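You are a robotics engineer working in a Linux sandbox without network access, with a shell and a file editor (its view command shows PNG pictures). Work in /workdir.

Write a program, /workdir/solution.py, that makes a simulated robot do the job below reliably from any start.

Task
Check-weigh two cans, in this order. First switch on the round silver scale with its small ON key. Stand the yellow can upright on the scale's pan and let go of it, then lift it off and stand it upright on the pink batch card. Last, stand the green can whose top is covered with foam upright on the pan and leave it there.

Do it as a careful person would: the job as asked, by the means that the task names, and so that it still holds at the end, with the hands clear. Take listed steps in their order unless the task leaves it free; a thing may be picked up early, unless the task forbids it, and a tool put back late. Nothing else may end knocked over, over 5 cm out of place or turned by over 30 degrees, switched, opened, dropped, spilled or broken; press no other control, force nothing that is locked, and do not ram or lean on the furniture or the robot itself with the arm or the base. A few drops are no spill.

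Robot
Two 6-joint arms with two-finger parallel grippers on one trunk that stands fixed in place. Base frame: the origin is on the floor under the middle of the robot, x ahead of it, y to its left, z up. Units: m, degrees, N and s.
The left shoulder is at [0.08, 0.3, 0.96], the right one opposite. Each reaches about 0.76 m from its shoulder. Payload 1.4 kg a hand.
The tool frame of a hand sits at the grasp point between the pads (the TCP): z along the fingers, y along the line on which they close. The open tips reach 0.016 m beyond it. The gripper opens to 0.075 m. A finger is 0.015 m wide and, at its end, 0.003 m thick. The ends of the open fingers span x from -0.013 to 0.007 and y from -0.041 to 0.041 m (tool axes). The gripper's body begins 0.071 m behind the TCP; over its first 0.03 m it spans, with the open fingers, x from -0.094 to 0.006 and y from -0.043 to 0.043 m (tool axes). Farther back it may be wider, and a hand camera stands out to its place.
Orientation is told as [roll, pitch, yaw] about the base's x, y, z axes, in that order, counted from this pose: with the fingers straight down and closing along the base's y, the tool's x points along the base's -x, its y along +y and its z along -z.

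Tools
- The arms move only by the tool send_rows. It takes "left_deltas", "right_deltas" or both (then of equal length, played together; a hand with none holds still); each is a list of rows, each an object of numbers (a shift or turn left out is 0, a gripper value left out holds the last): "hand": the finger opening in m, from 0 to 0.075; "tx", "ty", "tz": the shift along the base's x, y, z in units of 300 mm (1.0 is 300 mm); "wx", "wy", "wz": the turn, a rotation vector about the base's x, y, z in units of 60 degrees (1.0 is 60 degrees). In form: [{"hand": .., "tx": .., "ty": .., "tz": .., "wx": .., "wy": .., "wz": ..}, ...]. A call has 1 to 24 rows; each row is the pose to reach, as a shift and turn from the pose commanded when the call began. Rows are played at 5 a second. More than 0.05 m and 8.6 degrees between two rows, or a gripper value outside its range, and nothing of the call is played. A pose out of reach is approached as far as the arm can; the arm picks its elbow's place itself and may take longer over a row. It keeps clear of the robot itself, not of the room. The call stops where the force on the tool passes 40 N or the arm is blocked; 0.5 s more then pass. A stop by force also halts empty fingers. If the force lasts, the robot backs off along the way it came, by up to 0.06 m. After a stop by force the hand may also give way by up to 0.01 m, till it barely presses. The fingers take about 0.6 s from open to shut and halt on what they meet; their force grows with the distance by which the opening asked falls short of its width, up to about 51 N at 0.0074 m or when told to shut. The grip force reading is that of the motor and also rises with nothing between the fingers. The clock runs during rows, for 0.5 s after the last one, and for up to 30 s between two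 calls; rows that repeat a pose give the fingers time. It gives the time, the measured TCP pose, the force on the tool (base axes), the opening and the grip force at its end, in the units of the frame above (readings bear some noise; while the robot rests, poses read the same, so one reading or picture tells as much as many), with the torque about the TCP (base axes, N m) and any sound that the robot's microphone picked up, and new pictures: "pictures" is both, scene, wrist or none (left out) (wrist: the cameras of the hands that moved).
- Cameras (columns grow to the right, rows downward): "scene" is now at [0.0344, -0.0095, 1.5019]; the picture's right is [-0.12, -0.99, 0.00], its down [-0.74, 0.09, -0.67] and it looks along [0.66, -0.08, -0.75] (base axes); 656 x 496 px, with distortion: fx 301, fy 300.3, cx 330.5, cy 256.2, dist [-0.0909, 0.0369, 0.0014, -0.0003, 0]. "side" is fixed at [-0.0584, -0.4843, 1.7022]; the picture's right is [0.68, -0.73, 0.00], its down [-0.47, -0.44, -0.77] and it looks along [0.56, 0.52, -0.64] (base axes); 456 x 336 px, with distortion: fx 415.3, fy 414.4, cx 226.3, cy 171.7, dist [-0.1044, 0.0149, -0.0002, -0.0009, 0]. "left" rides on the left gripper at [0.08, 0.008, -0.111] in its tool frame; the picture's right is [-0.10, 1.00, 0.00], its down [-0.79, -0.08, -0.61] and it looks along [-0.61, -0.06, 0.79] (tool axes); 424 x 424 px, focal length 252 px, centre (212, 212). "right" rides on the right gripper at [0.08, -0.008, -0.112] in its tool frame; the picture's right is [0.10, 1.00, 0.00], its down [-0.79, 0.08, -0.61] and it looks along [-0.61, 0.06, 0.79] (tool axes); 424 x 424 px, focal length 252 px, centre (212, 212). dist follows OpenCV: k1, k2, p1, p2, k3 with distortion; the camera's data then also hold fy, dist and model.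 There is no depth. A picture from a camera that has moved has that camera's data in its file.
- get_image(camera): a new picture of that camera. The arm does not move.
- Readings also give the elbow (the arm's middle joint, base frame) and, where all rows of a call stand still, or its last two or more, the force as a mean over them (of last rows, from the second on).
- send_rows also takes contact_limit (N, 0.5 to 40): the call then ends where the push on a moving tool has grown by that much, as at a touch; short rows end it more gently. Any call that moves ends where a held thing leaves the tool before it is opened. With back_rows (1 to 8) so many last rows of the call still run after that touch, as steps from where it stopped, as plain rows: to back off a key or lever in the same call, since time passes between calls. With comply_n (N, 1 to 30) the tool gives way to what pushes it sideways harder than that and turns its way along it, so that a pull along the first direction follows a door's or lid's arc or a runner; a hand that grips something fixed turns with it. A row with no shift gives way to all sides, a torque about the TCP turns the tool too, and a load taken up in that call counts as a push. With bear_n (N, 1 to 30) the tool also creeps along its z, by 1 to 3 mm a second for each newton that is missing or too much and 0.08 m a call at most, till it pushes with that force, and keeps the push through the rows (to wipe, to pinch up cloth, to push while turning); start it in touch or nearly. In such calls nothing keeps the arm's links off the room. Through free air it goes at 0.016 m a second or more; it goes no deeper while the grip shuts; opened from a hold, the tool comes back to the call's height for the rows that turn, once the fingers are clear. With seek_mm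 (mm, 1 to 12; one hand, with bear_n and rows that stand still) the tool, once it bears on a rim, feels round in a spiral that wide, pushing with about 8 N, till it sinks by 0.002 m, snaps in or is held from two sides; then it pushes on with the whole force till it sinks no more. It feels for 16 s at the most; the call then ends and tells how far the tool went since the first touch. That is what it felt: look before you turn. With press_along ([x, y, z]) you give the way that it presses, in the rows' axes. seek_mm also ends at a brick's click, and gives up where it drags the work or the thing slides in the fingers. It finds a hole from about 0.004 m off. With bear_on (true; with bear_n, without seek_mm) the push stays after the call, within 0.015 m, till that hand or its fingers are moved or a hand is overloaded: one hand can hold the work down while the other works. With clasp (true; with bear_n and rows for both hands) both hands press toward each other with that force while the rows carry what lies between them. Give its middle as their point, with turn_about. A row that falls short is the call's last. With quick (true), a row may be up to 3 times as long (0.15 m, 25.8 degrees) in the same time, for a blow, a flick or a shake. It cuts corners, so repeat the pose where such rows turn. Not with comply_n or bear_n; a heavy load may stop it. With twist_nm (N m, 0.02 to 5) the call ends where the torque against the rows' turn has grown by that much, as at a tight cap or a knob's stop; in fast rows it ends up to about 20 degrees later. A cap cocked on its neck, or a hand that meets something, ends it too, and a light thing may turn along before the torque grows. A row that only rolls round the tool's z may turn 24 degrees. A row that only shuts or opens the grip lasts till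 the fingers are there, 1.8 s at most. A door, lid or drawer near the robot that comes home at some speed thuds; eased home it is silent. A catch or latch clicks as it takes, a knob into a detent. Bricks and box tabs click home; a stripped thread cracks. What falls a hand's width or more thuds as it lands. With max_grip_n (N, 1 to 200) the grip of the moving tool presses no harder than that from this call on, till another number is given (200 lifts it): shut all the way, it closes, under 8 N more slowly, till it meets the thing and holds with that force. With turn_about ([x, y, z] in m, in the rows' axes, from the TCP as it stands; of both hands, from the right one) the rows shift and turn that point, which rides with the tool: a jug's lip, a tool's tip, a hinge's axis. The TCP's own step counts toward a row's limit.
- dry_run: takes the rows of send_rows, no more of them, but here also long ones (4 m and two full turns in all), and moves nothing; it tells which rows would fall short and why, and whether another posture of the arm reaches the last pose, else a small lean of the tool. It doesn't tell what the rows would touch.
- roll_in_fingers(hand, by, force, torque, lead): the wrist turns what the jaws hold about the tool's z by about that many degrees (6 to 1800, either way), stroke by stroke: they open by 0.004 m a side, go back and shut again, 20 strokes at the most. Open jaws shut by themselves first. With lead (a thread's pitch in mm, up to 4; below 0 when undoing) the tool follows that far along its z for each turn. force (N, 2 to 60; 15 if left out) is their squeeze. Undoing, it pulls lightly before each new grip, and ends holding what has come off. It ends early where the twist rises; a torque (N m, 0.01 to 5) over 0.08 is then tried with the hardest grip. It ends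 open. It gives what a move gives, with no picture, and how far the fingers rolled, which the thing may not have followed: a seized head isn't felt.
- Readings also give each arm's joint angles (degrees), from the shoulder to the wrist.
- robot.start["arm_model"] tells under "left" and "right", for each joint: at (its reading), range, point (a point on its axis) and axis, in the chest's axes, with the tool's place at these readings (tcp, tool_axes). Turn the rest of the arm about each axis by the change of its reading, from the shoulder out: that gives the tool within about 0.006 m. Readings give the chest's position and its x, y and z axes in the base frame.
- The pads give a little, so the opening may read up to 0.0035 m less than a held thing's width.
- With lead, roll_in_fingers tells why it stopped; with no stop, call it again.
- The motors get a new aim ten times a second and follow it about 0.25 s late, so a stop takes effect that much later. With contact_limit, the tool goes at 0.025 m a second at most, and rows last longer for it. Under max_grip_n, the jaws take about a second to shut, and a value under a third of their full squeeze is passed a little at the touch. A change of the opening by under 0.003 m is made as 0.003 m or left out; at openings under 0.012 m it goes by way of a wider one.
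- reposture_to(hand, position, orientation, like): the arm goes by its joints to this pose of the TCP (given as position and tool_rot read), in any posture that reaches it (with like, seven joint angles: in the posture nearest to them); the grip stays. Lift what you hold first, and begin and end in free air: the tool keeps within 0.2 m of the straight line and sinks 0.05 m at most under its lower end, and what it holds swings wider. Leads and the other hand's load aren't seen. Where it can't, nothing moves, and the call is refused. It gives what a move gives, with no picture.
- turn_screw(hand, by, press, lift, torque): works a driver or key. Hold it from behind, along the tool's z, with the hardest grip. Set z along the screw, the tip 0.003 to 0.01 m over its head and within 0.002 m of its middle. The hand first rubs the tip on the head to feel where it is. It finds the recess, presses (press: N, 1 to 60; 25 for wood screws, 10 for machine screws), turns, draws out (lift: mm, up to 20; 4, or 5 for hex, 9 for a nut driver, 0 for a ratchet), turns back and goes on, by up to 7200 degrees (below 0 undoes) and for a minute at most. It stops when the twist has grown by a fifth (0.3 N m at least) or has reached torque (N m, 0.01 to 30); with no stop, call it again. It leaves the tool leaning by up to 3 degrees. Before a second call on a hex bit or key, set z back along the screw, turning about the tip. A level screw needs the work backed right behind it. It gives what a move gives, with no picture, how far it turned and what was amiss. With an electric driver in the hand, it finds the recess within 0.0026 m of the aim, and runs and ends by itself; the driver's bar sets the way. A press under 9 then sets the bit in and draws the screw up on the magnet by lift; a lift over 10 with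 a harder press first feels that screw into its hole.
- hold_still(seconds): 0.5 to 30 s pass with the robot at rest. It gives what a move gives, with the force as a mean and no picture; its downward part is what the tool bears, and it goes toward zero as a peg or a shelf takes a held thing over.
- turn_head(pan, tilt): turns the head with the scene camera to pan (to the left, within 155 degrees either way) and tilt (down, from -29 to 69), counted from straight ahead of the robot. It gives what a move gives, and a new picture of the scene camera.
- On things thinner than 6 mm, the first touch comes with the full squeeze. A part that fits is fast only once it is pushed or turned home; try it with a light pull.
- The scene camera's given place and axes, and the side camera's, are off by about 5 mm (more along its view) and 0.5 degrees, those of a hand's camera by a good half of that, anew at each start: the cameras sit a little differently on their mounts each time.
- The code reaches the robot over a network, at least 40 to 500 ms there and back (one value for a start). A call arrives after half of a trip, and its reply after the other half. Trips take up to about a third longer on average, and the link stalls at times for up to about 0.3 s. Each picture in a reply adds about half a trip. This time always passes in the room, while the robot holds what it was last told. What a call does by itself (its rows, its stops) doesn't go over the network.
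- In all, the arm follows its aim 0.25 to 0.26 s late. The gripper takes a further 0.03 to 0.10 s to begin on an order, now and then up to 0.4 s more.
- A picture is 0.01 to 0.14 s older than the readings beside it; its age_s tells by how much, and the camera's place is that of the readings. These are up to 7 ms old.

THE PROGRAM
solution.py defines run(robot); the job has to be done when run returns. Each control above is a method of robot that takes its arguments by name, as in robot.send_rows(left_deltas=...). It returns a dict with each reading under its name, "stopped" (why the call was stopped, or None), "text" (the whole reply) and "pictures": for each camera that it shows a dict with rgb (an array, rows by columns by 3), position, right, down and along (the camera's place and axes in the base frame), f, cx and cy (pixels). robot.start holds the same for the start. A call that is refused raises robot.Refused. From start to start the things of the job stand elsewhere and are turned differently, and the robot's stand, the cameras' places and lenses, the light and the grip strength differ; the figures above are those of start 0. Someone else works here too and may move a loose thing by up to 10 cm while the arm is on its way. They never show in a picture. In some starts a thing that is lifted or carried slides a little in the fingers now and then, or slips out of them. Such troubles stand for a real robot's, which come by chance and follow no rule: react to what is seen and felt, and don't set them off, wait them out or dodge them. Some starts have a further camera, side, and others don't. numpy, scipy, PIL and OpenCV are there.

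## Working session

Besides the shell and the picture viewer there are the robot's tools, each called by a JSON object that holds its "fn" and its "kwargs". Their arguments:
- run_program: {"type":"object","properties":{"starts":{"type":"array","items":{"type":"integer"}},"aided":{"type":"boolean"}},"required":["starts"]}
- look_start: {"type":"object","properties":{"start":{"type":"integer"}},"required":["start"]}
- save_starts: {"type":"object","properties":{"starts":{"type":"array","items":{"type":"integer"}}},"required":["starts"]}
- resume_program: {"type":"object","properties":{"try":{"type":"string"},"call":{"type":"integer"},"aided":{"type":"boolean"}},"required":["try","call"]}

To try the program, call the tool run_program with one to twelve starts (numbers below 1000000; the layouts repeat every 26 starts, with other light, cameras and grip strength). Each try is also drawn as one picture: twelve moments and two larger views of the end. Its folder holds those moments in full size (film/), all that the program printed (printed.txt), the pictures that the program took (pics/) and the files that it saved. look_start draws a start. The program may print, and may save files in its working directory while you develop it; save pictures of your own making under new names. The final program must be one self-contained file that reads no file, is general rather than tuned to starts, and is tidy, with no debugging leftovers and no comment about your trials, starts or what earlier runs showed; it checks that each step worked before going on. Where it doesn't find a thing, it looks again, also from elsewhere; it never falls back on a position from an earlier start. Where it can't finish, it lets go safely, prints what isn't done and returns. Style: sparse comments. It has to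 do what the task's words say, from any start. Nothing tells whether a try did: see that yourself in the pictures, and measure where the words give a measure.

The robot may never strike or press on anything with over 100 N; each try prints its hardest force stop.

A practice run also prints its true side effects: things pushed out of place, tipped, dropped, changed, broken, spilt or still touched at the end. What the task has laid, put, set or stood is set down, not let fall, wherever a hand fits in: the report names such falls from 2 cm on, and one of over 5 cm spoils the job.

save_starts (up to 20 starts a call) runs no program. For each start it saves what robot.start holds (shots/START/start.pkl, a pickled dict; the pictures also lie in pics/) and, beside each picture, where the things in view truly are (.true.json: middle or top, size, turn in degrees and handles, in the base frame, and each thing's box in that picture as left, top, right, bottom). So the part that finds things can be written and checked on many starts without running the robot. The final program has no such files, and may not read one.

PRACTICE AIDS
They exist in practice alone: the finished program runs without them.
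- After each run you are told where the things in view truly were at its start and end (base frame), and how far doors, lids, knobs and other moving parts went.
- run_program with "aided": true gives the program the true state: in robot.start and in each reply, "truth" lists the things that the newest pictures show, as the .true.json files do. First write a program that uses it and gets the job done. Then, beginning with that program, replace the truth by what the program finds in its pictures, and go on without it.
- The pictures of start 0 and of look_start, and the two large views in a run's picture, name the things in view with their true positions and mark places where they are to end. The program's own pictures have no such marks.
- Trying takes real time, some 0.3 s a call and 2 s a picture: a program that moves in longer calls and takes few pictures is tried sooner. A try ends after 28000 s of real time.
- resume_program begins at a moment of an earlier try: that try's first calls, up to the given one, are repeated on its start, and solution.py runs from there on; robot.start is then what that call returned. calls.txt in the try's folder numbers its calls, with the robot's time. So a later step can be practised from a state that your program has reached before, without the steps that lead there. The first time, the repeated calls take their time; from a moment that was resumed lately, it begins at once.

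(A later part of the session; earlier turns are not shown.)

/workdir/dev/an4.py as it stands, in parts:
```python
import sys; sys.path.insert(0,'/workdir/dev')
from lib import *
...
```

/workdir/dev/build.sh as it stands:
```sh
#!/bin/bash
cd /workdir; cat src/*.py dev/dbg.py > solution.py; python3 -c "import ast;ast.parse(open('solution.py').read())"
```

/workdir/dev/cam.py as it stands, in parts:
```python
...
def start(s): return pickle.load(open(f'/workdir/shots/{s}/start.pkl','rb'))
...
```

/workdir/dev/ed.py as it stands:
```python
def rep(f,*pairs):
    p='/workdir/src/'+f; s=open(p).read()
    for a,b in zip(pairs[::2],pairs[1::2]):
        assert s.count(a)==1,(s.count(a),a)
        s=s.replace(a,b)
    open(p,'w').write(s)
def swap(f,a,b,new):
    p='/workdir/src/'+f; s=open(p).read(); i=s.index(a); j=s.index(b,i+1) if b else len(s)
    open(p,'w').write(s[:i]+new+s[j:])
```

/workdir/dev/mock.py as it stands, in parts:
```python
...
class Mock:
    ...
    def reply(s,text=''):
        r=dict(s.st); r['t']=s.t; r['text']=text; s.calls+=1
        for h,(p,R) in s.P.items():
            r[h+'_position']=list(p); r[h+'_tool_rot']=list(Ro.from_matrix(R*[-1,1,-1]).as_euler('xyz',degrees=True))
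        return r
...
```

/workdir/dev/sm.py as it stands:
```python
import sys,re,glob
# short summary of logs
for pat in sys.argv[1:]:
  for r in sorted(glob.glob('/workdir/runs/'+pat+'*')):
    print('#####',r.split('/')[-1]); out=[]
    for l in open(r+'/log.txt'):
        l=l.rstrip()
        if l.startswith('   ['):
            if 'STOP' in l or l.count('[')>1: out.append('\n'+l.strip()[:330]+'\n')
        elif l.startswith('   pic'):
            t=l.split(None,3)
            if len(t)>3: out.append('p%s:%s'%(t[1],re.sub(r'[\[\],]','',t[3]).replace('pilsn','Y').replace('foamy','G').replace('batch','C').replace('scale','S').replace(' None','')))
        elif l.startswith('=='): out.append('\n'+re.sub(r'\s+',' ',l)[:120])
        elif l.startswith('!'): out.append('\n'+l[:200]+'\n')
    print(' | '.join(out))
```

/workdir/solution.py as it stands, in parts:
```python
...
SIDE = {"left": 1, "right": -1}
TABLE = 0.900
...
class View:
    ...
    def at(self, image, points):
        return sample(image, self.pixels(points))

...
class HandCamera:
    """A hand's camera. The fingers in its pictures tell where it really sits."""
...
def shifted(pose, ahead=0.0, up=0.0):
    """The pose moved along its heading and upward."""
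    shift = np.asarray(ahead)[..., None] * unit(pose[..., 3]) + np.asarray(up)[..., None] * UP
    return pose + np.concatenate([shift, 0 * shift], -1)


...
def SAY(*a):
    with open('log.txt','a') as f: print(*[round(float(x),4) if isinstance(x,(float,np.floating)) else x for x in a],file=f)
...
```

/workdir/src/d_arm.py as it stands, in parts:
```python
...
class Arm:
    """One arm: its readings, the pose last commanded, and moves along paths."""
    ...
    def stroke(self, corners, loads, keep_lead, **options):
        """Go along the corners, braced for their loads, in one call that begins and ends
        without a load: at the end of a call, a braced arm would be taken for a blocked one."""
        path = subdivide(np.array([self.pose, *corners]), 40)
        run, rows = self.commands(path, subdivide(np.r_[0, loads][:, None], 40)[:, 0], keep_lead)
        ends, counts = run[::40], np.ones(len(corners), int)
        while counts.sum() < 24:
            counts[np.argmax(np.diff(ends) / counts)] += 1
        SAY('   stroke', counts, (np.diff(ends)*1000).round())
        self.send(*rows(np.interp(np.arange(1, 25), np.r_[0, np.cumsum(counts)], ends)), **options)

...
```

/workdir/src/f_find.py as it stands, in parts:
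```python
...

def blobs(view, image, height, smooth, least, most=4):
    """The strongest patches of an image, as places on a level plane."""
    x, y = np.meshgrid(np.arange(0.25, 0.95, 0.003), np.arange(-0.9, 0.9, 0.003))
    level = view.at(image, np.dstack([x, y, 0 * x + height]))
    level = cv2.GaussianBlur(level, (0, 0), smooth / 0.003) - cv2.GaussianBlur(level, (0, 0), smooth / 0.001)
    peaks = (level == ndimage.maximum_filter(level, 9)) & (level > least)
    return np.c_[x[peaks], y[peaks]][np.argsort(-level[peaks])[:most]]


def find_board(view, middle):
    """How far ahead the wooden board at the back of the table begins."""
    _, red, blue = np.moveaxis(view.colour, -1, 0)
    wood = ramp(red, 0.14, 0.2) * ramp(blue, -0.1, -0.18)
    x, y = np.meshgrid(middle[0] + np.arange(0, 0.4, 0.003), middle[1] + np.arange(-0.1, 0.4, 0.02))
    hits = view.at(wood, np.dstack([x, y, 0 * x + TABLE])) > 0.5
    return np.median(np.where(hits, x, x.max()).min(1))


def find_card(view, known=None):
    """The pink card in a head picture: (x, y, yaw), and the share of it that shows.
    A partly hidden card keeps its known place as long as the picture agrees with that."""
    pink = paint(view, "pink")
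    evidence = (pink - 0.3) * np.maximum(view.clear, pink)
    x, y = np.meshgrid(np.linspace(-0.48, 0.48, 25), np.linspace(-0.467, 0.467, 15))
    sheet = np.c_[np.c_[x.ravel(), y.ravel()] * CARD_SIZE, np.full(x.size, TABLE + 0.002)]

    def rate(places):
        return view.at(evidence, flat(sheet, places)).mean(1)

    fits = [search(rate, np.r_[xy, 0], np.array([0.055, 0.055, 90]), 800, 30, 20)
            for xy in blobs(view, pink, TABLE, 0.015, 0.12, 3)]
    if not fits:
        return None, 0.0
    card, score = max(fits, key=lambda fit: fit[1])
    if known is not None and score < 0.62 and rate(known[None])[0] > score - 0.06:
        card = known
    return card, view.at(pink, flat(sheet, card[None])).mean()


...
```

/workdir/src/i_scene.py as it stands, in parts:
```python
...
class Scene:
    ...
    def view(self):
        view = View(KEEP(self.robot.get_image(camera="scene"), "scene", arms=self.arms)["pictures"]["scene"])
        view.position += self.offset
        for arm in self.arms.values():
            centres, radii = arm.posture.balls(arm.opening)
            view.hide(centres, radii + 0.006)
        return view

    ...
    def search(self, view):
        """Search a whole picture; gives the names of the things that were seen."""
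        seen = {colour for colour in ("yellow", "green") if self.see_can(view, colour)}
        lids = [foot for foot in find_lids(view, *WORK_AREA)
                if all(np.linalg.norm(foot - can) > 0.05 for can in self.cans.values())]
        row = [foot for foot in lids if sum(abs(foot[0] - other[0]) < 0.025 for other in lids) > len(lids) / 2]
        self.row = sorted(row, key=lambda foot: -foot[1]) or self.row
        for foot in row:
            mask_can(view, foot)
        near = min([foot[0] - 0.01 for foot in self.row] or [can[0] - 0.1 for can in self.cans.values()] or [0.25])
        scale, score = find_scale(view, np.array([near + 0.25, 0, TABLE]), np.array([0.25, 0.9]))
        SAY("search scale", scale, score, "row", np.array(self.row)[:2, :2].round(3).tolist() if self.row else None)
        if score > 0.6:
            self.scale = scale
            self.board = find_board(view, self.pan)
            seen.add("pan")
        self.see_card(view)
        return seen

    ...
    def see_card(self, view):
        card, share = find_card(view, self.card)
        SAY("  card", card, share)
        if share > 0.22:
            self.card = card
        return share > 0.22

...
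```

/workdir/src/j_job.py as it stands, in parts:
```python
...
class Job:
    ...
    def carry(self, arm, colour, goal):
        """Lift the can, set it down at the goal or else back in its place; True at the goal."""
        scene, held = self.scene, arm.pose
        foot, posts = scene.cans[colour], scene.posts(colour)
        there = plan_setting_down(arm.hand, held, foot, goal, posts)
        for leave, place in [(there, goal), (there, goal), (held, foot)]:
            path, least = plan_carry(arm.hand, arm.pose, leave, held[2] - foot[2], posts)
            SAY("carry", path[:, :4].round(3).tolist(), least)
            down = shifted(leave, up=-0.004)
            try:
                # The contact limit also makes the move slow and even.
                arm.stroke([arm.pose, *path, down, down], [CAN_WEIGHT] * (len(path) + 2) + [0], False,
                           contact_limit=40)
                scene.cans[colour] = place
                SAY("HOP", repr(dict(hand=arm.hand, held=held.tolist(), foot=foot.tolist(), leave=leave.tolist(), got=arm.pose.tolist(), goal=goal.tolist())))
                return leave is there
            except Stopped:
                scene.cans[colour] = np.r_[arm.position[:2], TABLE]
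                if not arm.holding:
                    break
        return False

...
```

{"fn": "run_program", "kwargs": {"starts": [8,15,16,17,18,19], "aided": true}}

```text
start 8: the program ran to its end; ended at 206 s after 89 calls; force stops 0; side effects: none; picture: runs/018_start8/film.png
truly, at the start (base frame, m): scale power key middle [0.576, -0.295, 0.924], slid to -0.0 (shut 0.0, open 0.002); pilsner can middle [0.43, 0.045, 0.978], turned 111.0 degrees; scale pan top [0.552, -0.213, 0.934], turned -90.0 degrees; batch card middle [0.582, -0.01, 0.901], turned -74.0 degrees; foamy dark ale can middle [0.479, 0.205, 0.978], turned 115.0 degrees; can tab middle [0.39, -0.482, 1.054], turned to -0.0 degrees (shut 0.0, open 85.0); can tab middle [0.39, -0.406, 1.054], turned to -0.0 degrees (shut 0.0, open 85.0); dark ale can middle [0.4, -0.479, 0.979], turned 26.0 degrees; dark ale can middle [0.398, -0.4, 0.978], turned 38.0 degrees; can tab middle [0.408, -0.548, 1.054], turned to -0.0 degrees (shut 0.0, open 85.0); can tab middle [0.378, -0.321, 1.054], turned to -0.0 degrees (shut 0.0, open 85.0); dark ale can middle [0.401, -0.556, 0.979], turned -74.0 degrees; dark ale can middle [0.386, -0.329, 0.978], turned 5.0 degrees; dark ale can middle [0.4, -0.623, 0.979], turned 172.0 degrees; can tab middle [0.4, -0.267, 1.054], turned to -0.0 degrees (shut 0.0, open 85.0); dark ale can middle [0.392, -0.259, 0.978], turned 125.0 degrees
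truly, at the end (base frame, m): scale power key middle [0.576, -0.295, 0.924], slid to -0.0 (shut 0.0, open 0.002); pilsner can middle [0.587, -0.014, 0.981], turned 131.0 degrees; scale pan top [0.552, -0.213, 0.934], turned -90.0 degrees; batch card middle [0.582, -0.01, 0.901], turned -74.0 degrees; foamy dark ale can middle [0.549, -0.205, 1.012], turned 20.0 degrees; can tab middle [0.39, -0.482, 1.054], turned to -0.0 degrees (shut 0.0, open 85.0); can tab middle [0.39, -0.406, 1.054], turned to -0.0 degrees (shut 0.0, open 85.0); can tab middle [0.378, -0.321, 1.054], turned to -0.0 degrees (shut 0.0, open 85.0); can tab middle [0.408, -0.548, 1.054], turned to -0.0 degrees (shut 0.0, open 85.0); dark ale can middle [0.4, -0.479, 0.979], turned 26.0 degrees; dark ale can middle [0.398, -0.4, 0.978], turned 38.0 degrees; can tab middle [0.391, -0.627, 1.054], turned to -0.0 degrees (shut 0.0, open 85.0); dark ale can middle [0.401, -0.556, 0.979], turned -74.0 degrees; dark ale can middle [0.386, -0.329, 0.978], turned 5.0 degrees; can tab middle [0.4, -0.267, 1.054], turned to -0.0 degrees (shut 0.0, open 85.0); dark ale can middle [0.4, -0.623, 0.979], turned 172.0 degrees
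truly, parts that move: scale power key slides from 0 (shut) to 2 (open) mm: -0 at the start, -0 to -0 on the way, -0 at the end; can tab turns from 0 (shut) to 85 (open) degrees: -0 at the start, -0 to -0 on the way, -0 at the end; can tab turns from 0 (shut) to 85 (open) degrees: -0 at the start, -0 to -0 on the way, -0 at the end; can tab turns from 0 (shut) to 85 (open) degrees: -0 at the start, -0 to -0 on the way, -0 at the end; can tab turns from 0 (shut) to 85 (open) degrees: -0 at the start, -0 to -0 on the way, -0 at the end; can tab turns from 0 (shut) to 85 (open) degrees: -0 at the start, -0 to -0 on the way, -0 at the end; can tab turns from 0 (shut) to 85 (open) degrees: -0 at the start, -0 to -0 on the way, -0 at the end; scale zero key slides from 0 (shut) to 2 (open) mm: -0 at the start, -0 to -0 on the way, -0 at the end
Done.

start 15: the program ran to its end; ended at 200 s after 79 calls; force stops 0; side effects: none; picture: runs/018_start15/film.png
truly, at the start (base frame, m): scale power key middle [0.576, -0.295, 0.924], slid to -0.0 (shut 0.0, open 0.002); pilsner can middle [0.477, 0.006, 0.978], turned 6.0 degrees; scale pan top [0.552, -0.213, 0.934], turned -90.0 degrees; batch card middle [0.597, -0.04, 0.901], turned 0.0 degrees; foamy dark ale can middle [0.586, 0.151, 0.978], turned -67.0 degrees; can tab middle [0.39, -0.482, 1.054], turned to -0.0 degrees (shut 0.0, open 85.0); can tab middle [0.39, -0.406, 1.054], turned to -0.0 degrees (shut 0.0, open 85.0); dark ale can middle [0.4, -0.479, 0.979], turned 26.0 degrees; dark ale can middle [0.398, -0.4, 0.978], turned 38.0 degrees; can tab middle [0.408, -0.548, 1.054], turned to -0.0 degrees (shut 0.0, open 85.0); dark ale can middle [0.401, -0.556, 0.979], turned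 -74.0 degrees; can tab middle [0.378, -0.321, 1.054], turned to -0.0 degrees (shut 0.0, open 85.0); dark ale can middle [0.386, -0.329, 0.978], turned 5.0 degrees; can tab middle [0.391, -0.627, 1.054], turned to -0.0 degrees (shut 0.0, open 85.0); dark ale can middle [0.4, -0.623, 0.979], turned 172.0 degrees; can tab middle [0.4, -0.267, 1.054], turned to -0.0 degrees (shut 0.0, open 85.0)
truly, at the end (base frame, m): scale power key middle [0.576, -0.295, 0.924], slid to -0.0 (shut 0.0, open 0.002); pilsner can middle [0.596, -0.041, 0.981], turned 40.0 degrees; scale pan top [0.552, -0.213, 0.934], turned -90.0 degrees; batch card middle [0.597, -0.04, 0.901], turned 0.0 degrees; foamy dark ale can middle [0.555, -0.208, 1.012], turned -151.0 degrees; can tab middle [0.39, -0.482, 1.054], turned to -0.0 degrees (shut 0.0, open 85.0); can tab middle [0.39, -0.406, 1.054], turned to -0.0 degrees (shut 0.0, open 85.0); can tab middle [0.408, -0.548, 1.054], turned to -0.0 degrees (shut 0.0, open 85.0); can tab middle [0.378, -0.321, 1.054], turned to -0.0 degrees (shut 0.0, open 85.0); dark ale can middle [0.4, -0.479, 0.979], turned 26.0 degrees; dark ale can middle [0.398, -0.4, 0.978], turned 38.0 degrees; can tab middle [0.391, -0.627, 1.054], turned to -0.0 degrees (shut 0.0, open 85.0); dark ale can middle [0.401, -0.556, 0.979], turned -74.0 degrees; dark ale can middle [0.386, -0.329, 0.978], turned 5.0 degrees; can tab middle [0.4, -0.267, 1.054], turned to -0.0 degrees (shut 0.0, open 85.0); dark ale can middle [0.4, -0.623, 0.979], turned 172.0 degrees
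truly, parts that move: scale power key slides from 0 (shut) to 2 (open) mm: -0 at the start, -0 to -0 on the way, -0 at the end; can tab turns from 0 (shut) to 85 (open) degrees: -0 at the start, -0 to -0 on the way, -0 at the end; can tab turns from 0 (shut) to 85 (open) degrees: -0 at the start, -0 to -0 on the way, -0 at the end; can tab turns from 0 (shut) to 85 (open) degrees: -0 at the start, -0 to -0 on the way, -0 at the end; can tab turns from 0 (shut) to 85 (open) degrees: -0 at the start, -0 to -0 on the way, -0 at the end; can tab turns from 0 (shut) to 85 (open) degrees: -0 at the start, -0 to -0 on the way, -0 at the end; can tab turns from 0 (shut) to 85 (open) degrees: -0 at the start, -0 to -0 on the way, -0 at the end; scale zero key slides from 0 (shut) to 2 (open) mm: -0 at the start, -0 to -0 on the way, -0 at the end
Done.

start 16: the program ran to its end; ended at 149 s after 64 calls; force stops 0; side effects: none; picture: runs/018_start16/film.png
truly, at the start (base frame, m): pilsner can middle [0.518, 0.111, 0.978], turned -134.0 degrees; scale pan top [0.652, -0.113, 0.934], turned -90.0 degrees; batch card middle [0.666, 0.098, 0.901], turned -25.0 degrees; foamy dark ale can middle [0.623, 0.216, 0.978], turned 66.0 degrees; dark ale can middle [0.486, -0.229, 0.978], turned 5.0 degrees; dark ale can middle [0.498, -0.3, 0.978], turned 38.0 degrees; dark ale can middle [0.492, -0.159, 0.978], turned 125.0 degrees; can tab middle [0.478, -0.221, 1.054], turned to -0.0 degrees (shut 0.0, open 85.0); dark ale can middle [0.5, -0.379, 0.979], turned 26.0 degrees; can tab middle [0.49, -0.306, 1.054], turned to -0.0 degrees (shut 0.0, open 85.0); can tab middle [0.5, -0.167, 1.054], turned to -0.0 degrees (shut 0.0, open 85.0);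 can tab middle [0.49, -0.382, 1.054], turned to -0.0 degrees (shut 0.0, open 85.0); can tab middle [0.526, 0.104, 1.054], turned to -0.0 degrees (shut 0.0, open 85.0); dark ale can middle [0.501, -0.456, 0.979], turned -74.0 degrees; can tab middle [0.508, -0.448, 1.054], turned to -0.0 degrees (shut 0.0, open 85.0); dark ale can middle [0.5, -0.523, 0.979], turned 172.0 degrees
truly, at the end (base frame, m): pilsner can middle [0.646, -0.111, 1.012], turned -88.0 degrees; scale pan top [0.652, -0.113, 0.934], turned -90.0 degrees; batch card middle [0.666, 0.098, 0.901], turned -25.0 degrees; foamy dark ale can middle [0.623, 0.216, 0.978], turned 66.0 degrees; can tab middle [0.491, -0.527, 1.054], turned to -0.0 degrees (shut 0.0, open 85.0); can tab middle [0.49, -0.382, 1.054], turned to -0.0 degrees (shut 0.0, open 85.0); can tab middle [0.508, -0.448, 1.054], turned to -0.0 degrees (shut 0.0, open 85.0); can tab middle [0.49, -0.306, 1.054], turned to -0.0 degrees (shut 0.0, open 85.0); dark ale can middle [0.501, -0.456, 0.979], turned -74.0 degrees; can tab middle [0.508, -0.597, 1.054], turned to -0.0 degrees (shut 0.0, open 85.0); dark ale can middle [0.5, -0.523, 0.979], turned 172.0 degrees; dark ale can middle [0.5, -0.379, 0.979], turned 26.0 degrees; can tab middle [0.504, -0.645, 1.054], turned to -0.0 degrees (shut 0.0, open 85.0); dark ale can middle [0.501, -0.589, 0.979], turned -98.0 degrees; dark ale can middle [0.498, -0.3, 0.978], turned 38.0 degrees; can tab middle [0.478, -0.221, 1.054], turned to -0.0 degrees (shut 0.0, open 85.0)
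truly, parts that move: can tab turns from 0 (shut) to 85 (open) degrees: -0 at the start, -0 to -0 on the way, -0 at the end; can tab turns from 0 (shut) to 85 (open) degrees: -0 at the start, -0 to -0 on the way, -0 at the end; can tab turns from 0 (shut) to 85 (open) degrees: -0 at the start, -0 to -0 on the way, -0 at the end; can tab turns from 0 (shut) to 85 (open) degrees: -0 at the start, -0 to -0 on the way, -0 at the end; can tab turns from 0 (shut) to 85 (open) degrees: -0 at the start, -0 to -0 on the way, -0 at the end; can tab turns from 0 (shut) to 85 (open) degrees: -0 at the start, -0 to -0 on the way, -0 at the end; can tab turns from 0 (shut) to 85 (open) degrees: -0 at the start, -0 to -0 on the way, -0 at the end; can tab turns from 0 (shut) to 85 (open) degrees: -0 at the start, -0 to -0 on the way, -0 at the end
Stopped: row 1 steps farther than a row can; nothing moved. Not done: standing the yellow can on the card; standing the foamy green can on the pan; the last check

start 17: the program ran to its end; ended at 205 s after 85 calls; force stops 0; side effects: none; picture: runs/018_start17/film.png
truly, at the start (base frame, m): scale power key middle [0.576, -0.295, 0.924], slid to -0.0 (shut 0.0, open 0.002); pilsner can middle [0.385, 0.131, 0.978], turned -144.0 degrees; scale pan top [0.552, -0.213, 0.934], turned -90.0 degrees; batch card middle [0.592, 0.027, 0.901], turned 95.0 degrees; foamy dark ale can middle [0.419, 0.234, 0.978], turned -81.0 degrees; can tab middle [0.39, -0.482, 1.054], turned to -0.0 degrees (shut 0.0, open 85.0); can tab middle [0.39, -0.406, 1.054], turned to -0.0 degrees (shut 0.0, open 85.0); dark ale can middle [0.4, -0.479, 0.979], turned 26.0 degrees; dark ale can middle [0.398, -0.4, 0.978],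 turned 38.0 degrees; can tab middle [0.391, 0.122, 1.054], turned to -0.0 degrees (shut 0.0, open 85.0); dark ale can middle [0.401, -0.556, 0.979], turned -74.0 degrees; can tab middle [0.378, -0.321, 1.054], turned to -0.0 degrees (shut 0.0, open 85.0); dark ale can middle [0.386, -0.329, 0.978], turned 5.0 degrees; can tab middle [0.391, -0.627, 1.054], turned to -0.0 degrees (shut 0.0, open 85.0); dark ale can middle [0.4, -0.623, 0.979], turned 172.0 degrees; can tab middle [0.4, -0.267, 1.054], turned to -0.0 degrees (shut 0.0, open 85.0)
truly, at the end (base frame, m): scale power key middle [0.576, -0.295, 0.924], slid to -0.0 (shut 0.0, open 0.002); pilsner can middle [0.59, 0.034, 0.981], turned -167.0 degrees; scale pan top [0.552, -0.213, 0.934], turned -90.0 degrees; batch card middle [0.592, 0.027, 0.901], turned 95.0 degrees; foamy dark ale can middle [0.549, -0.206, 1.012], turned -178.0 degrees; can tab middle [0.39, -0.482, 1.054], turned to -0.0 degrees (shut 0.0, open 85.0); can tab middle [0.39, -0.406, 1.054], turned to -0.0 degrees (shut 0.0, open 85.0); can tab middle [0.408, -0.548, 1.054], turned to -0.0 degrees (shut 0.0, open 85.0); can tab middle [0.378, -0.321, 1.054], turned to -0.0 degrees (shut 0.0, open 85.0); dark ale can middle [0.4, -0.479, 0.979], turned 26.0 degrees; dark ale can middle [0.398, -0.4, 0.978], turned 38.0 degrees; can tab middle [0.391, -0.627, 1.054], turned to -0.0 degrees (shut 0.0, open 85.0); dark ale can middle [0.401, -0.556, 0.979], turned -74.0 degrees; dark ale can middle [0.386, -0.329, 0.978], turned 5.0 degrees; can tab middle [0.4, -0.267, 1.054], turned to -0.0 degrees (shut 0.0, open 85.0); dark ale can middle [0.4, -0.623, 0.979], turned 172.0 degrees
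truly, parts that move: scale power key slides from 0 (shut) to 2 (open) mm: -0 at the start, -0 to -0 on the way, -0 at the end; can tab turns from 0 (shut) to 85 (open) degrees: -0 at the start, -0 to -0 on the way, -0 at the end; can tab turns from 0 (shut) to 85 (open) degrees: -0 at the start, -0 to -0 on the way, -0 at the end; can tab turns from 0 (shut) to 85 (open) degrees: -0 at the start, -0 to -0 on the way, -0 at the end; can tab turns from 0 (shut) to 85 (open) degrees: -0 at the start, -0 to -0 on the way, -0 at the end; can tab turns from 0 (shut) to 85 (open) degrees: -0 at the start, -0 to -0 on the way, -0 at the end; can tab turns from 0 (shut) to 85 (open) degrees: -0 at the start, -0 to -0 on the way, -0 at the end; can tab turns from 0 (shut) to 85 (open) degrees: -0 at the start, -0 to -0 on the way, -0 at the end
Done.

start 18: the program ran to its end; ended at 213 s after 84 calls; force stops 0; side effects: none; picture: runs/018_start18/film.png
truly, at the start (base frame, m): pilsner can middle [0.568, 0.13, 0.978], turned -173.0 degrees; scale pan top [0.652, -0.113, 0.934], turned -90.0 degrees; batch card middle [0.687, 0.08, 0.901], turned 92.0 degrees; foamy dark ale can middle [0.605, 0.326, 0.978], turned 159.0 degrees; dark ale can middle [0.486, -0.229, 0.978], turned 5.0 degrees; dark ale can middle [0.498, -0.3, 0.978], turned 38.0 degrees; dark ale can middle [0.492, -0.159, 0.978], turned 125.0 degrees; can tab middle [0.478, -0.221, 1.054], turned to -0.0 degrees (shut 0.0, open 85.0); dark ale can middle [0.5, -0.379, 0.979], turned 26.0 degrees; can tab middle [0.49, -0.306, 1.054], turned to -0.0 degrees (shut 0.0, open 85.0); can tab middle [0.5, -0.167, 1.054], turned to -0.0 degrees (shut 0.0, open 85.0); can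 tab middle [0.49, -0.382, 1.054], turned to -0.0 degrees (shut 0.0, open 85.0); can tab middle [0.569, 0.119, 1.054], turned to -0.0 degrees (shut 0.0, open 85.0); dark ale can middle [0.501, -0.456, 0.979], turned -74.0 degrees; can tab middle [0.508, -0.448, 1.054], turned to -0.0 degrees (shut 0.0, open 85.0); dark ale can middle [0.5, -0.523, 0.979], turned 172.0 degrees
truly, at the end (base frame, m): pilsner can middle [0.686, 0.079, 0.981], turned -101.0 degrees; scale pan top [0.652, -0.113, 0.934], turned -90.0 degrees; batch card middle [0.687, 0.08, 0.901], turned 92.0 degrees; foamy dark ale can middle [0.653, -0.108, 1.012], turned 111.0 degrees; can tab middle [0.491, -0.527, 1.054], turned to -0.0 degrees (shut 0.0, open 85.0); can tab middle [0.49, -0.382, 1.054], turned to -0.0 degrees (shut 0.0, open 85.0); can tab middle [0.508, -0.448, 1.054], turned to -0.0 degrees (shut 0.0, open 85.0); can tab middle [0.49, -0.306, 1.054], turned to -0.0 degrees (shut 0.0, open 85.0); dark ale can middle [0.501, -0.456, 0.979], turned -74.0 degrees; can tab middle [0.508, -0.597, 1.054], turned to -0.0 degrees (shut 0.0, open 85.0); dark ale can middle [0.5, -0.523, 0.979], turned 172.0 degrees; dark ale can middle [0.5, -0.379, 0.979], turned 26.0 degrees; can tab middle [0.504, -0.645, 1.054], turned to -0.0 degrees (shut 0.0, open 85.0); dark ale can middle [0.501, -0.589, 0.979], turned -98.0 degrees; dark ale can middle [0.498, -0.3, 0.978], turned 38.0 degrees; can tab middle [0.478, -0.221, 1.054], turned to -0.0 degrees (shut 0.0, open 85.0)
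truly, parts that move: can tab turns from 0 (shut) to 85 (open) degrees: -0 at the start, -0 to -0 on the way, -0 at the end; can tab turns from 0 (shut) to 85 (open) degrees: -0 at the start, -0 to -0 on the way, -0 at the end; can tab turns from 0 (shut) to 85 (open) degrees: -0 at the start, -0 to -0 on the way, -0 at the end; can tab turns from 0 (shut) to 85 (open) degrees: -0 at the start, -0 to -0 on the way, -0 at the end; can tab turns from 0 (shut) to 85 (open) degrees: -0 at the start, -0 to -0 on the way, -0 at the end; can tab turns from 0 (shut) to 85 (open) degrees: -0 at the start, -0 to -0 on the way, -0 at the end; can tab turns from 0 (shut) to 85 (open) degrees: -0 at the start, -0 to -0 on the way, -0 at the end; can tab turns from 0 (shut) to 85 (open) degrees: -0 at the start, -0 to -0 on the way, -0 at the end
Done.

start 19: the program ran to its end; ended at 295 s after 125 calls; force stops 0; side effects: none; picture: runs/018_start19/film.png
truly, at the start (base frame, m): scale power key middle [0.576, -0.295, 0.924], slid to -0.0 (shut 0.0, open 0.002); pilsner can middle [0.47, -0.015, 0.978], turned 79.0 degrees; scale pan top [0.552, -0.213, 0.934], turned -90.0 degrees; batch card middle [0.583, 0.035, 0.901], turned 74.0 degrees; foamy dark ale can middle [0.395, 0.09, 0.978], turned 84.0 degrees; can tab middle [0.39, -0.482, 1.054], turned to -0.0 degrees (shut 0.0, open 85.0); can tab middle [0.39, -0.406, 1.054], turned to -0.0 degrees (shut 0.0, open 85.0); dark ale can middle [0.4, -0.479, 0.979], turned 26.0 degrees; dark ale can middle [0.398, -0.4, 0.978], turned 38.0 degrees; can tab middle [0.408, -0.548, 1.054], turned to -0.0 degrees (shut 0.0, open 85.0); dark ale can middle [0.401, -0.556, 0.979], turned -74.0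 degrees; can tab middle [0.378, -0.321, 1.054], turned to -0.0 degrees (shut 0.0, open 85.0); dark ale can middle [0.386, -0.329, 0.978], turned 5.0 degrees; can tab middle [0.391, -0.627, 1.054], turned to -0.0 degrees (shut 0.0, open 85.0); dark ale can middle [0.4, -0.623, 0.979], turned 172.0 degrees; can tab middle [0.4, -0.267, 1.054], turned to -0.0 degrees (shut 0.0, open 85.0)
truly, at the end (base frame, m): scale power key middle [0.576, -0.295, 0.924], slid to -0.0 (shut 0.0, open 0.002); pilsner can middle [0.595, 0.045, 0.981], turned 31.0 degrees; scale pan top [0.552, -0.213, 0.934], turned -90.0 degrees; batch card middle [0.583, 0.035, 0.901], turned 74.0 degrees; foamy dark ale can middle [0.562, -0.211, 1.012], turned 6.0 degrees; can tab middle [0.39, -0.482, 1.054], turned to -0.0 degrees (shut 0.0, open 85.0); can tab middle [0.39, -0.406, 1.054], turned to -0.0 degrees (shut 0.0, open 85.0); can tab middle [0.408, -0.548, 1.054], turned to -0.0 degrees (shut 0.0, open 85.0); can tab middle [0.378, -0.321, 1.054], turned to -0.0 degrees (shut 0.0, open 85.0); dark ale can middle [0.4, -0.479, 0.979], turned 26.0 degrees; can tab middle [0.391, -0.627, 1.054], turned to -0.0 degrees (shut 0.0, open 85.0); dark ale can middle [0.398, -0.4, 0.978], turned 38.0 degrees; dark ale can middle [0.401, -0.556, 0.979], turned -74.0 degrees; dark ale can middle [0.386, -0.329, 0.978], turned 5.0 degrees; can tab middle [0.4, -0.267, 1.054], turned to -0.0 degrees (shut 0.0, open 85.0); dark ale can middle [0.4, -0.623, 0.979], turned 172.0 degrees
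truly, parts that move: scale power key slides from 0 (shut) to 2 (open) mm: -0 at the start, -0 to -0 on the way, -0 at the end; can tab turns from 0 (shut) to 85 (open) degrees: -0 at the start, -0 to -0 on the way, -0 at the end; can tab turns from 0 (shut) to 85 (open) degrees: -0 at the start, -0 to -0 on the way, -0 at the end; can tab turns from 0 (shut) to 85 (open) degrees: -0 at the start, -0 to -0 on the way, -0 at the end; can tab turns from 0 (shut) to 85 (open) degrees: -0 at the start, -0 to -0 on the way, -0 at the end; can tab turns from 0 (shut) to 85 (open) degrees: -0 at the start, -0 to -0 on the way, -0 at the end; can tab turns from 0 (shut) to 85 (open) degrees: -0 at the start, -0 to -0 on the way, -0 at the end; scale zero key slides from 0 (shut) to 2 (open) mm: -0 at the start, -0 to -0 on the way, -0 at the end
Done.
```

```bash
cd /workdir; cat > dev/s.sh <<'EOF'
#!/bin/bash
cd /workdir; python3 dev/sm.py "$@" | grep -v -e 'heard: click' -e '^ | $' | tr '\n' ' ' | sed -E 's/\[ ?[-0-9. ]+\] None//g; s/== move /\n  /g; s/#####/\n#/g; s/ +/ /g' | cut -c1-420; echo
EOF
chmod +x dev/s.sh; dev/s.sh 018
```

```text
# 018_start15 p0:Y 477 6 978 0; S 552 -213 934; C 597 -40 901 0; G 586 151 978 0 | ! pressed 1 0.2513 0.9432 
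 yellow pan right 0.029 | p12:Y 477 6 979 0 | p13:Y 557 -209 1012 0 | ! miss 0.1 True 
 yellow card right 0.0291 | p20:Y 596 -41 981 0 | ! miss 0.19 True 
 green pan right 0.0277 | p26:G 586 151 979 0 | p27:G 555 -208 1012 0 | ! miss 0.14 True 
# 018_start16 p0:Y 518 111 978 0; S 652 -113 934; C 666 98 901 0; G 623 216 978 0 | ! pressed 1 0.0957 0.9255 
 yellow pan right 0.0215 | p12:Y 518 111 979 0 | p13:Y 646 -110 1012 0 | ! miss 0.24 True 
 yellow card left 0.0201 | p19:Y 647 -111 1012 0 | p20:Y 646 -111 1012 0 
# 018_start17 p0:Y 385 131 978 0; S 552 -213 934; C 592 27 901 0; G 419 234 978 0 | ! pressed 1 0.1818 0.9196 
 yellow pan right 0.0291 | p12:Y 385 131 979 0 | p13:Y 551 -208 1012 0 | ! miss 0.14 True 
 yellow card right 0.0292 | p19:Y 550 -209 1012 0 | p20:Y 590 34 981 0 | ! miss 0.31 True 
 green pan right 0.0291 | p26:G 420 233 979 1 | p27:G 549 -206 1012 0 | ! miss 0.13 True 
# 018_start18 p0:Y 568 130 978 0; S 652 -113 934; C 687 80 901 0; G 605 326 978 0 | ! pressed 1 0.443 0.9583 
 yellow pan right 0.024 | p12:Y 568 131 979 0 | p13:Y 651 -101 1012 0 | ! miss 0.37 True 
 yellow card left 0.0208 | p21:Y 686 79 981 0 | ! miss 0.1 True 
 green pan left 0.0187 | p27:G 605 327 979 1 | p28:G 653 -108 1012 0 | ! miss 0.23 True 
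# 018_start19 p0:Y 470 -15 978 0; S 552 -213 934; C 583 35 901 0; G 395 90 978 0 | ! pressed 1 0.2362 0.9484 
 yellow pan right 0.0282 | p12:Y 470 -15 979 0 | [82r24] 475 10 1082 92 68 -5 | res 95 -239 -25 -132 -2 3 | F -10 -3 -6 w0.0 STOP ['stopped in row 3 (right hand): the held thing left the tool; the commanded pose is now the measured one'] | p13:Y 462 -9 978 0 | ! miss 7.45 False 
 yellow pan right 0.0282 | p17:Y 461 -9 979 0 | p18:Y 564 -210 1012 0 | ! miss 0.35 True 
 yellow card right 0.029 | p25:Y 565 -209 1012 1 | [178r24] 581 -216 1116 -35 69 2 | res 8 253 -95 78 -4 -5 | F 1 0 0 w0.0 STOP ['stopped in row 4 (right hand): the held thing left the tool; the commanded pose is now the measured one'] | p26:Y 566 -209 1012 0 | ! miss 6.11 False 
 yellow card right 0.0291 | p30:Y 567 -208 1012 1 | p31:Y 595 45 981 0 | ! miss 0.55 True 
 green pan right 0.029 | p37:G 395 89 979 0 | p38:G 562 -211 1012 0 | ! miss 0.15 True 
# 018_start8 p0:Y 430 45 978 0; S 552 -213 934; C 582 -10 901 0; G 479 205 978 0 | ! pressed 1 0.5338 1.0446 
 yellow pan right 0.0289 | p12:Y 430 45 979 0 | p13:Y 545 -196 1012 0 | ! miss 0.43 True 
 yellow card right 0.0291 | p20:Y 587 -14 981 0 | ! miss 0.61 True 
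 green pan right 0.0287 | p27:G 549 -205 1012 0 | ! miss 0.13 True 
```

```bash
cd /workdir; grep -A60 '== move yellow card' runs/018_start16/log.txt | grep -e '^==' -e carry -e stroke -e travel | cut -c1-300; grep -h stroke runs/018*/log.txt | python3 -c "
import sys,re,numpy as np
o=[]
for l in sys.stdin:
    a,b=[np.array(x.split(),float) for x in re.findall(r'\[(.*?)\]',l)]
    if len(a)>4: o.append((int(b.sum()),int((b/a).max())))
print(o)"
```

```text
== move yellow card left [  0.653   -0.1048   1.056  -44.321   90.       0.    ] None 0.0201
left travel [  0.592  -0.045   1.076 -44.321  90.      0.   ] least 0.028 2
carry [[0.646, -0.122, 1.113, -44.297], [0.529, 0.255, 1.092, -18.136], [0.664, 0.508, 1.063, -11.994], [0.61, 0.756, 1.063, 37.604], [0.796, 0.918, 1.081, 40.006]] -0.1962
   stroke [1 1 6 4 5 4 1 2] [ 72.  34. 400. 293. 294. 244.  43. 103.]
left travel [ 0.24  0.46  1.15 35.   50.    0.  ] least 0.019 2
[(462, 22), (609, 29), (717, 34), (496, 24), (1483, 73), (782, 39), (635, 33), (777, 40), (527, 25), (457, 21), (696, 33), (973, 45), (979, 44), (654, 33), (650, 32), (652, 33), (551, 27), (642, 32), (828, 40)]
```

```bash
cd /workdir/dev; cat > /tmp/edit.py <<'EOF'
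import sys; sys.path.insert(0,'/workdir/dev')
from ed import *
swap('f_find.py','def blobs(','def find_board','''def blobs(view, image, middle, within):
    """The strongest patches of an image, as places on the table near the middle."""
    x, y = np.meshgrid(*(m + np.arange(-within - 0.1, within + 0.1, 0.003) for m in middle[:2]))
    level = view.at(image, np.dstack([x, y, 0 * x + TABLE]))
    level = cv2.GaussianBlur(level, (0, 0), 5) - cv2.GaussianBlur(level, (0, 0), 15)
    tops = (level == ndimage.maximum_filter(level, 9)) & (level > 0.12)
    tops &= np.hypot(x - middle[0], y - middle[1]) < within
    return np.c_[x[tops], y[tops]][np.argsort(-level[tops])[:3]]


''')
rep('f_find.py','def find_card(view, known=None):','def find_card(view, pan, known):','''    fits = [search(rate, np.r_[xy, 0], np.array([0.055, 0.055, 90]), 800, 30, 20)
            for xy in blobs(view, pink, TABLE, 0.015, 0.12, 3)]
''','''    patches = blobs(view, pink, pan, 0.45) if known is None else blobs(view, pink, known, 0.16)
    fits = [search(rate, np.r_[xy, 0], np.array([0.055, 0.055, 90]), 800, 30, 20) for xy in patches]
''')
rep('i_scene.py','find_card(view, self.card)','find_card(view, self.pan, self.card)','''            seen.add("pan")
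        self.see_card(view)
        return seen''','''            seen.add("pan")
            self.see_card(view)
        return seen''')
rep('j_job.py','''            down = shifted(leave, up=-0.004)
            try:''','''            if least < -0.01:
                continue
            down = shifted(leave, up=-0.004)
            try:''')
rep('d_arm.py','''        SAY('   stroke', counts''','''        if (np.diff(ends) / counts).max() > 0.0049:
            options["quick"] = True
        SAY('   stroke', counts''')
EOF
python3 /tmp/edit.py; cat > /tmp/tail.py <<'EOF'

def run(robot):
    robot.start["pictures"]={h:None for h in SIDE}
    HandCamera.__init__=lambda s,*a:None
    arm=Arm(robot,"right"); held=arm.pose; leave=np.r_[.555,-.21,held[2]+.034,-40,held[4:]]
    SAY('t0',robot.start['t'],held)
    arm.stroke([held,shifted(held,up=.04),shifted(leave,up=.04),leave,leave],[4.8]*4+[0],False,contact_limit=40)
    print(arm.reply['t']-robot.start['t'],arm.pose-leave,arm.reply['text'][-300:])
EOF
./build.sh; cat /tmp/tail.py >> ../solution.py; grep -n 'contact_limit' ../runs/018_start17/calls.txt | cut -c1-150 | head -2; grep -A3 -m1 '^carry' ../runs/018_start17/log.txt | cut -c1-250
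```

```text
carry [[0.388, 0.136, 1.065, 59.259], [0.413, 0.064, 1.06, 41.621], [0.465, -0.028, 1.066, 16.961], [0.504, -0.111, 1.101, -15.695], [0.556, -0.216, 1.099, -39.847]] 0.0288
   stroke [2 2 3 4 5 4 2 2] [ 52.  48. 109. 149. 199. 145.  40.  40.]
   [89r24] 556 -216 1061 -40 66 1 | res 0 -1 -6 0 -1 -1 | F -2 -2 0 w63.4  
HOP {'hand': 'right', 'held': [0.3885, 0.1363, 1.025, 59.25905585203418, 64.70928051493027, 0.7089295788841004], 'foot': [0.3765437376802119, 0.13571763112329222, 0.9], 'leave': [0.5561628828054191, -0.21626256496329468, 1.0590000000000002, -39.84711
```

```bash
cd /workdir; sed -n 30,42p runs/018_start17/calls.txt | cut -c1-140
```

```text
30 56.2 s get_image
31 58.2 s send_rows
32 59.2 s send_rows
33 60.2 s send_rows
34 60.2 s get_image
35 62.1 s send_rows
36 63.0 s send_rows
37 64.6 s send_rows
38 64.7 s get_image
39 89.3 s send_rows
40 90.5 s send_rows
41 92.3 s send_rows
42 92.3 s get_image
```

{"fn": "resume_program", "kwargs": {"try": "018_start17", "call": 37, "aided": true}}

```text
start 17: the program ran to its end; ended at 88 s after 1 calls; force stops 0; side effects: sample can is still touched; picture: runs/019_start17/film.png
truly, at the start (base frame, m): scale power key middle [0.576, -0.295, 0.924], slid to -0.0 (shut 0.0, open 0.002); pilsner can middle [0.385, 0.131, 0.978], turned -144.0 degrees; scale pan top [0.552, -0.213, 0.934], turned -90.0 degrees; batch card middle [0.592, 0.027, 0.901], turned 95.0 degrees; foamy dark ale can middle [0.419, 0.234, 0.978], turned -81.0 degrees; can tab middle [0.39, -0.482, 1.054], turned to -0.0 degrees (shut 0.0, open 85.0); can tab middle [0.39, -0.406, 1.054], turned to -0.0 degrees (shut 0.0, open 85.0); dark ale can middle [0.4, -0.479, 0.979], turned 26.0 degrees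; dark ale can middle [0.398, -0.4, 0.978], turned 38.0 degrees; can tab middle [0.391, 0.122, 1.054], turned to -0.0 degrees (shut 0.0, open 85.0); dark ale can middle [0.401, -0.556, 0.979], turned -74.0 degrees; can tab middle [0.378, -0.321, 1.054], turned to -0.0 degrees (shut 0.0, open 85.0); dark ale can middle [0.386, -0.329, 0.978], turned 5.0 degrees; can tab middle [0.391, -0.627, 1.054], turned to -0.0 degrees (shut 0.0, open 85.0); dark ale can middle [0.4, -0.623, 0.979], turned 172.0 degrees; can tab middle [0.4, -0.267, 1.054], turned to -0.0 degrees (shut 0.0, open 85.0)
truly, at the end (base frame, m): scale power key middle [0.576, -0.295, 0.924], slid to -0.0 (shut 0.0, open 0.002); pilsner can middle [0.545, -0.199, 1.013], turned 117.0 degrees; scale pan top [0.552, -0.213, 0.934], turned -90.0 degrees; batch card middle [0.592, 0.027, 0.901], turned 95.0 degrees; foamy dark ale can middle [0.419, 0.234, 0.978], turned -81.0 degrees; can tab middle [0.532, -0.202, 1.088], turned to -0.0 degrees (shut 0.0, open 85.0); digital scale middle [0.566, -0.23, 0.917], turned 41.0 degrees; scale zero key middle [0.63, -0.248, 0.924], slid to -0.0 (shut 0.0, open 0.002); can tab middle [0.4, -0.267, 1.054], turned to -0.0 degrees (shut 0.0, open 85.0); dark ale can middle [0.392, -0.259, 0.978], turned 125.0 degrees; can tab middle [0.378, -0.321, 1.054], turned to -0.0 degrees (shut 0.0, open 85.0); dark ale can middle [0.386, -0.329, 0.978], turned 5.0 degrees; can tab middle [0.39, -0.406, 1.054], turned to -0.0 degrees (shut 0.0, open 85.0); dark ale can middle [0.398, -0.4, 0.978], turned 38.0 degrees; empty tray middle [0.812, -0.171, 0.979], turned -89.0 degrees; can tab middle [0.39, -0.482, 1.054], turned to -0.0 degrees (shut 0.0, open 85.0)
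truly, parts that move: scale power key slides from 0 (shut) to 2 (open) mm: -0 at the start, -0 to -0 on the way, -0 at the end; can tab turns from 0 (shut) to 85 (open) degrees: -0 at the start, -0 to -0 on the way, -0 at the end; can tab turns from 0 (shut) to 85 (open) degrees: -0 at the start, -0 to -0 on the way, -0 at the end; can tab turns from 0 (shut) to 85 (open) degrees: -0 at the start, -0 to -0 on the way, -0 at the end; can tab turns from 0 (shut) to 85 (open) degrees: -0 at the start, -0 to -0 on the way, -0 at the end; can tab turns from 0 (shut) to 85 (open) degrees: -0 at the start, -0 to -0 on the way, -0 at the end; can tab turns from 0 (shut) to 85 (open) degrees: -0 at the start, -0 to -0 on the way, -0 at the end; scale zero key slides from 0 (shut) to 2 (open) mm: -0 at the start, -0 to -0 on the way, -0 at the end
23.0 [0.0006 0.0017 0.0023 0.3846 0.2467 1.0225] right_joint angles: [24.0, 24.2, 0.0, 73.9, 38.4, 144.3, 42.3]
right_elbow: [0.177, -0.2481, 1.2009]
right joints allow a turn about the tool's z of: [70.0, -160.0]
chest position: [-0.0001, -0.0002, 0.9601]
chest axes: [[1.0, 0.0, 0.0], [0.0, 1.0, 0.0], [0.0, 0.0, 1.0]]
head pan, tilt: [-1.2, 47.9]
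```

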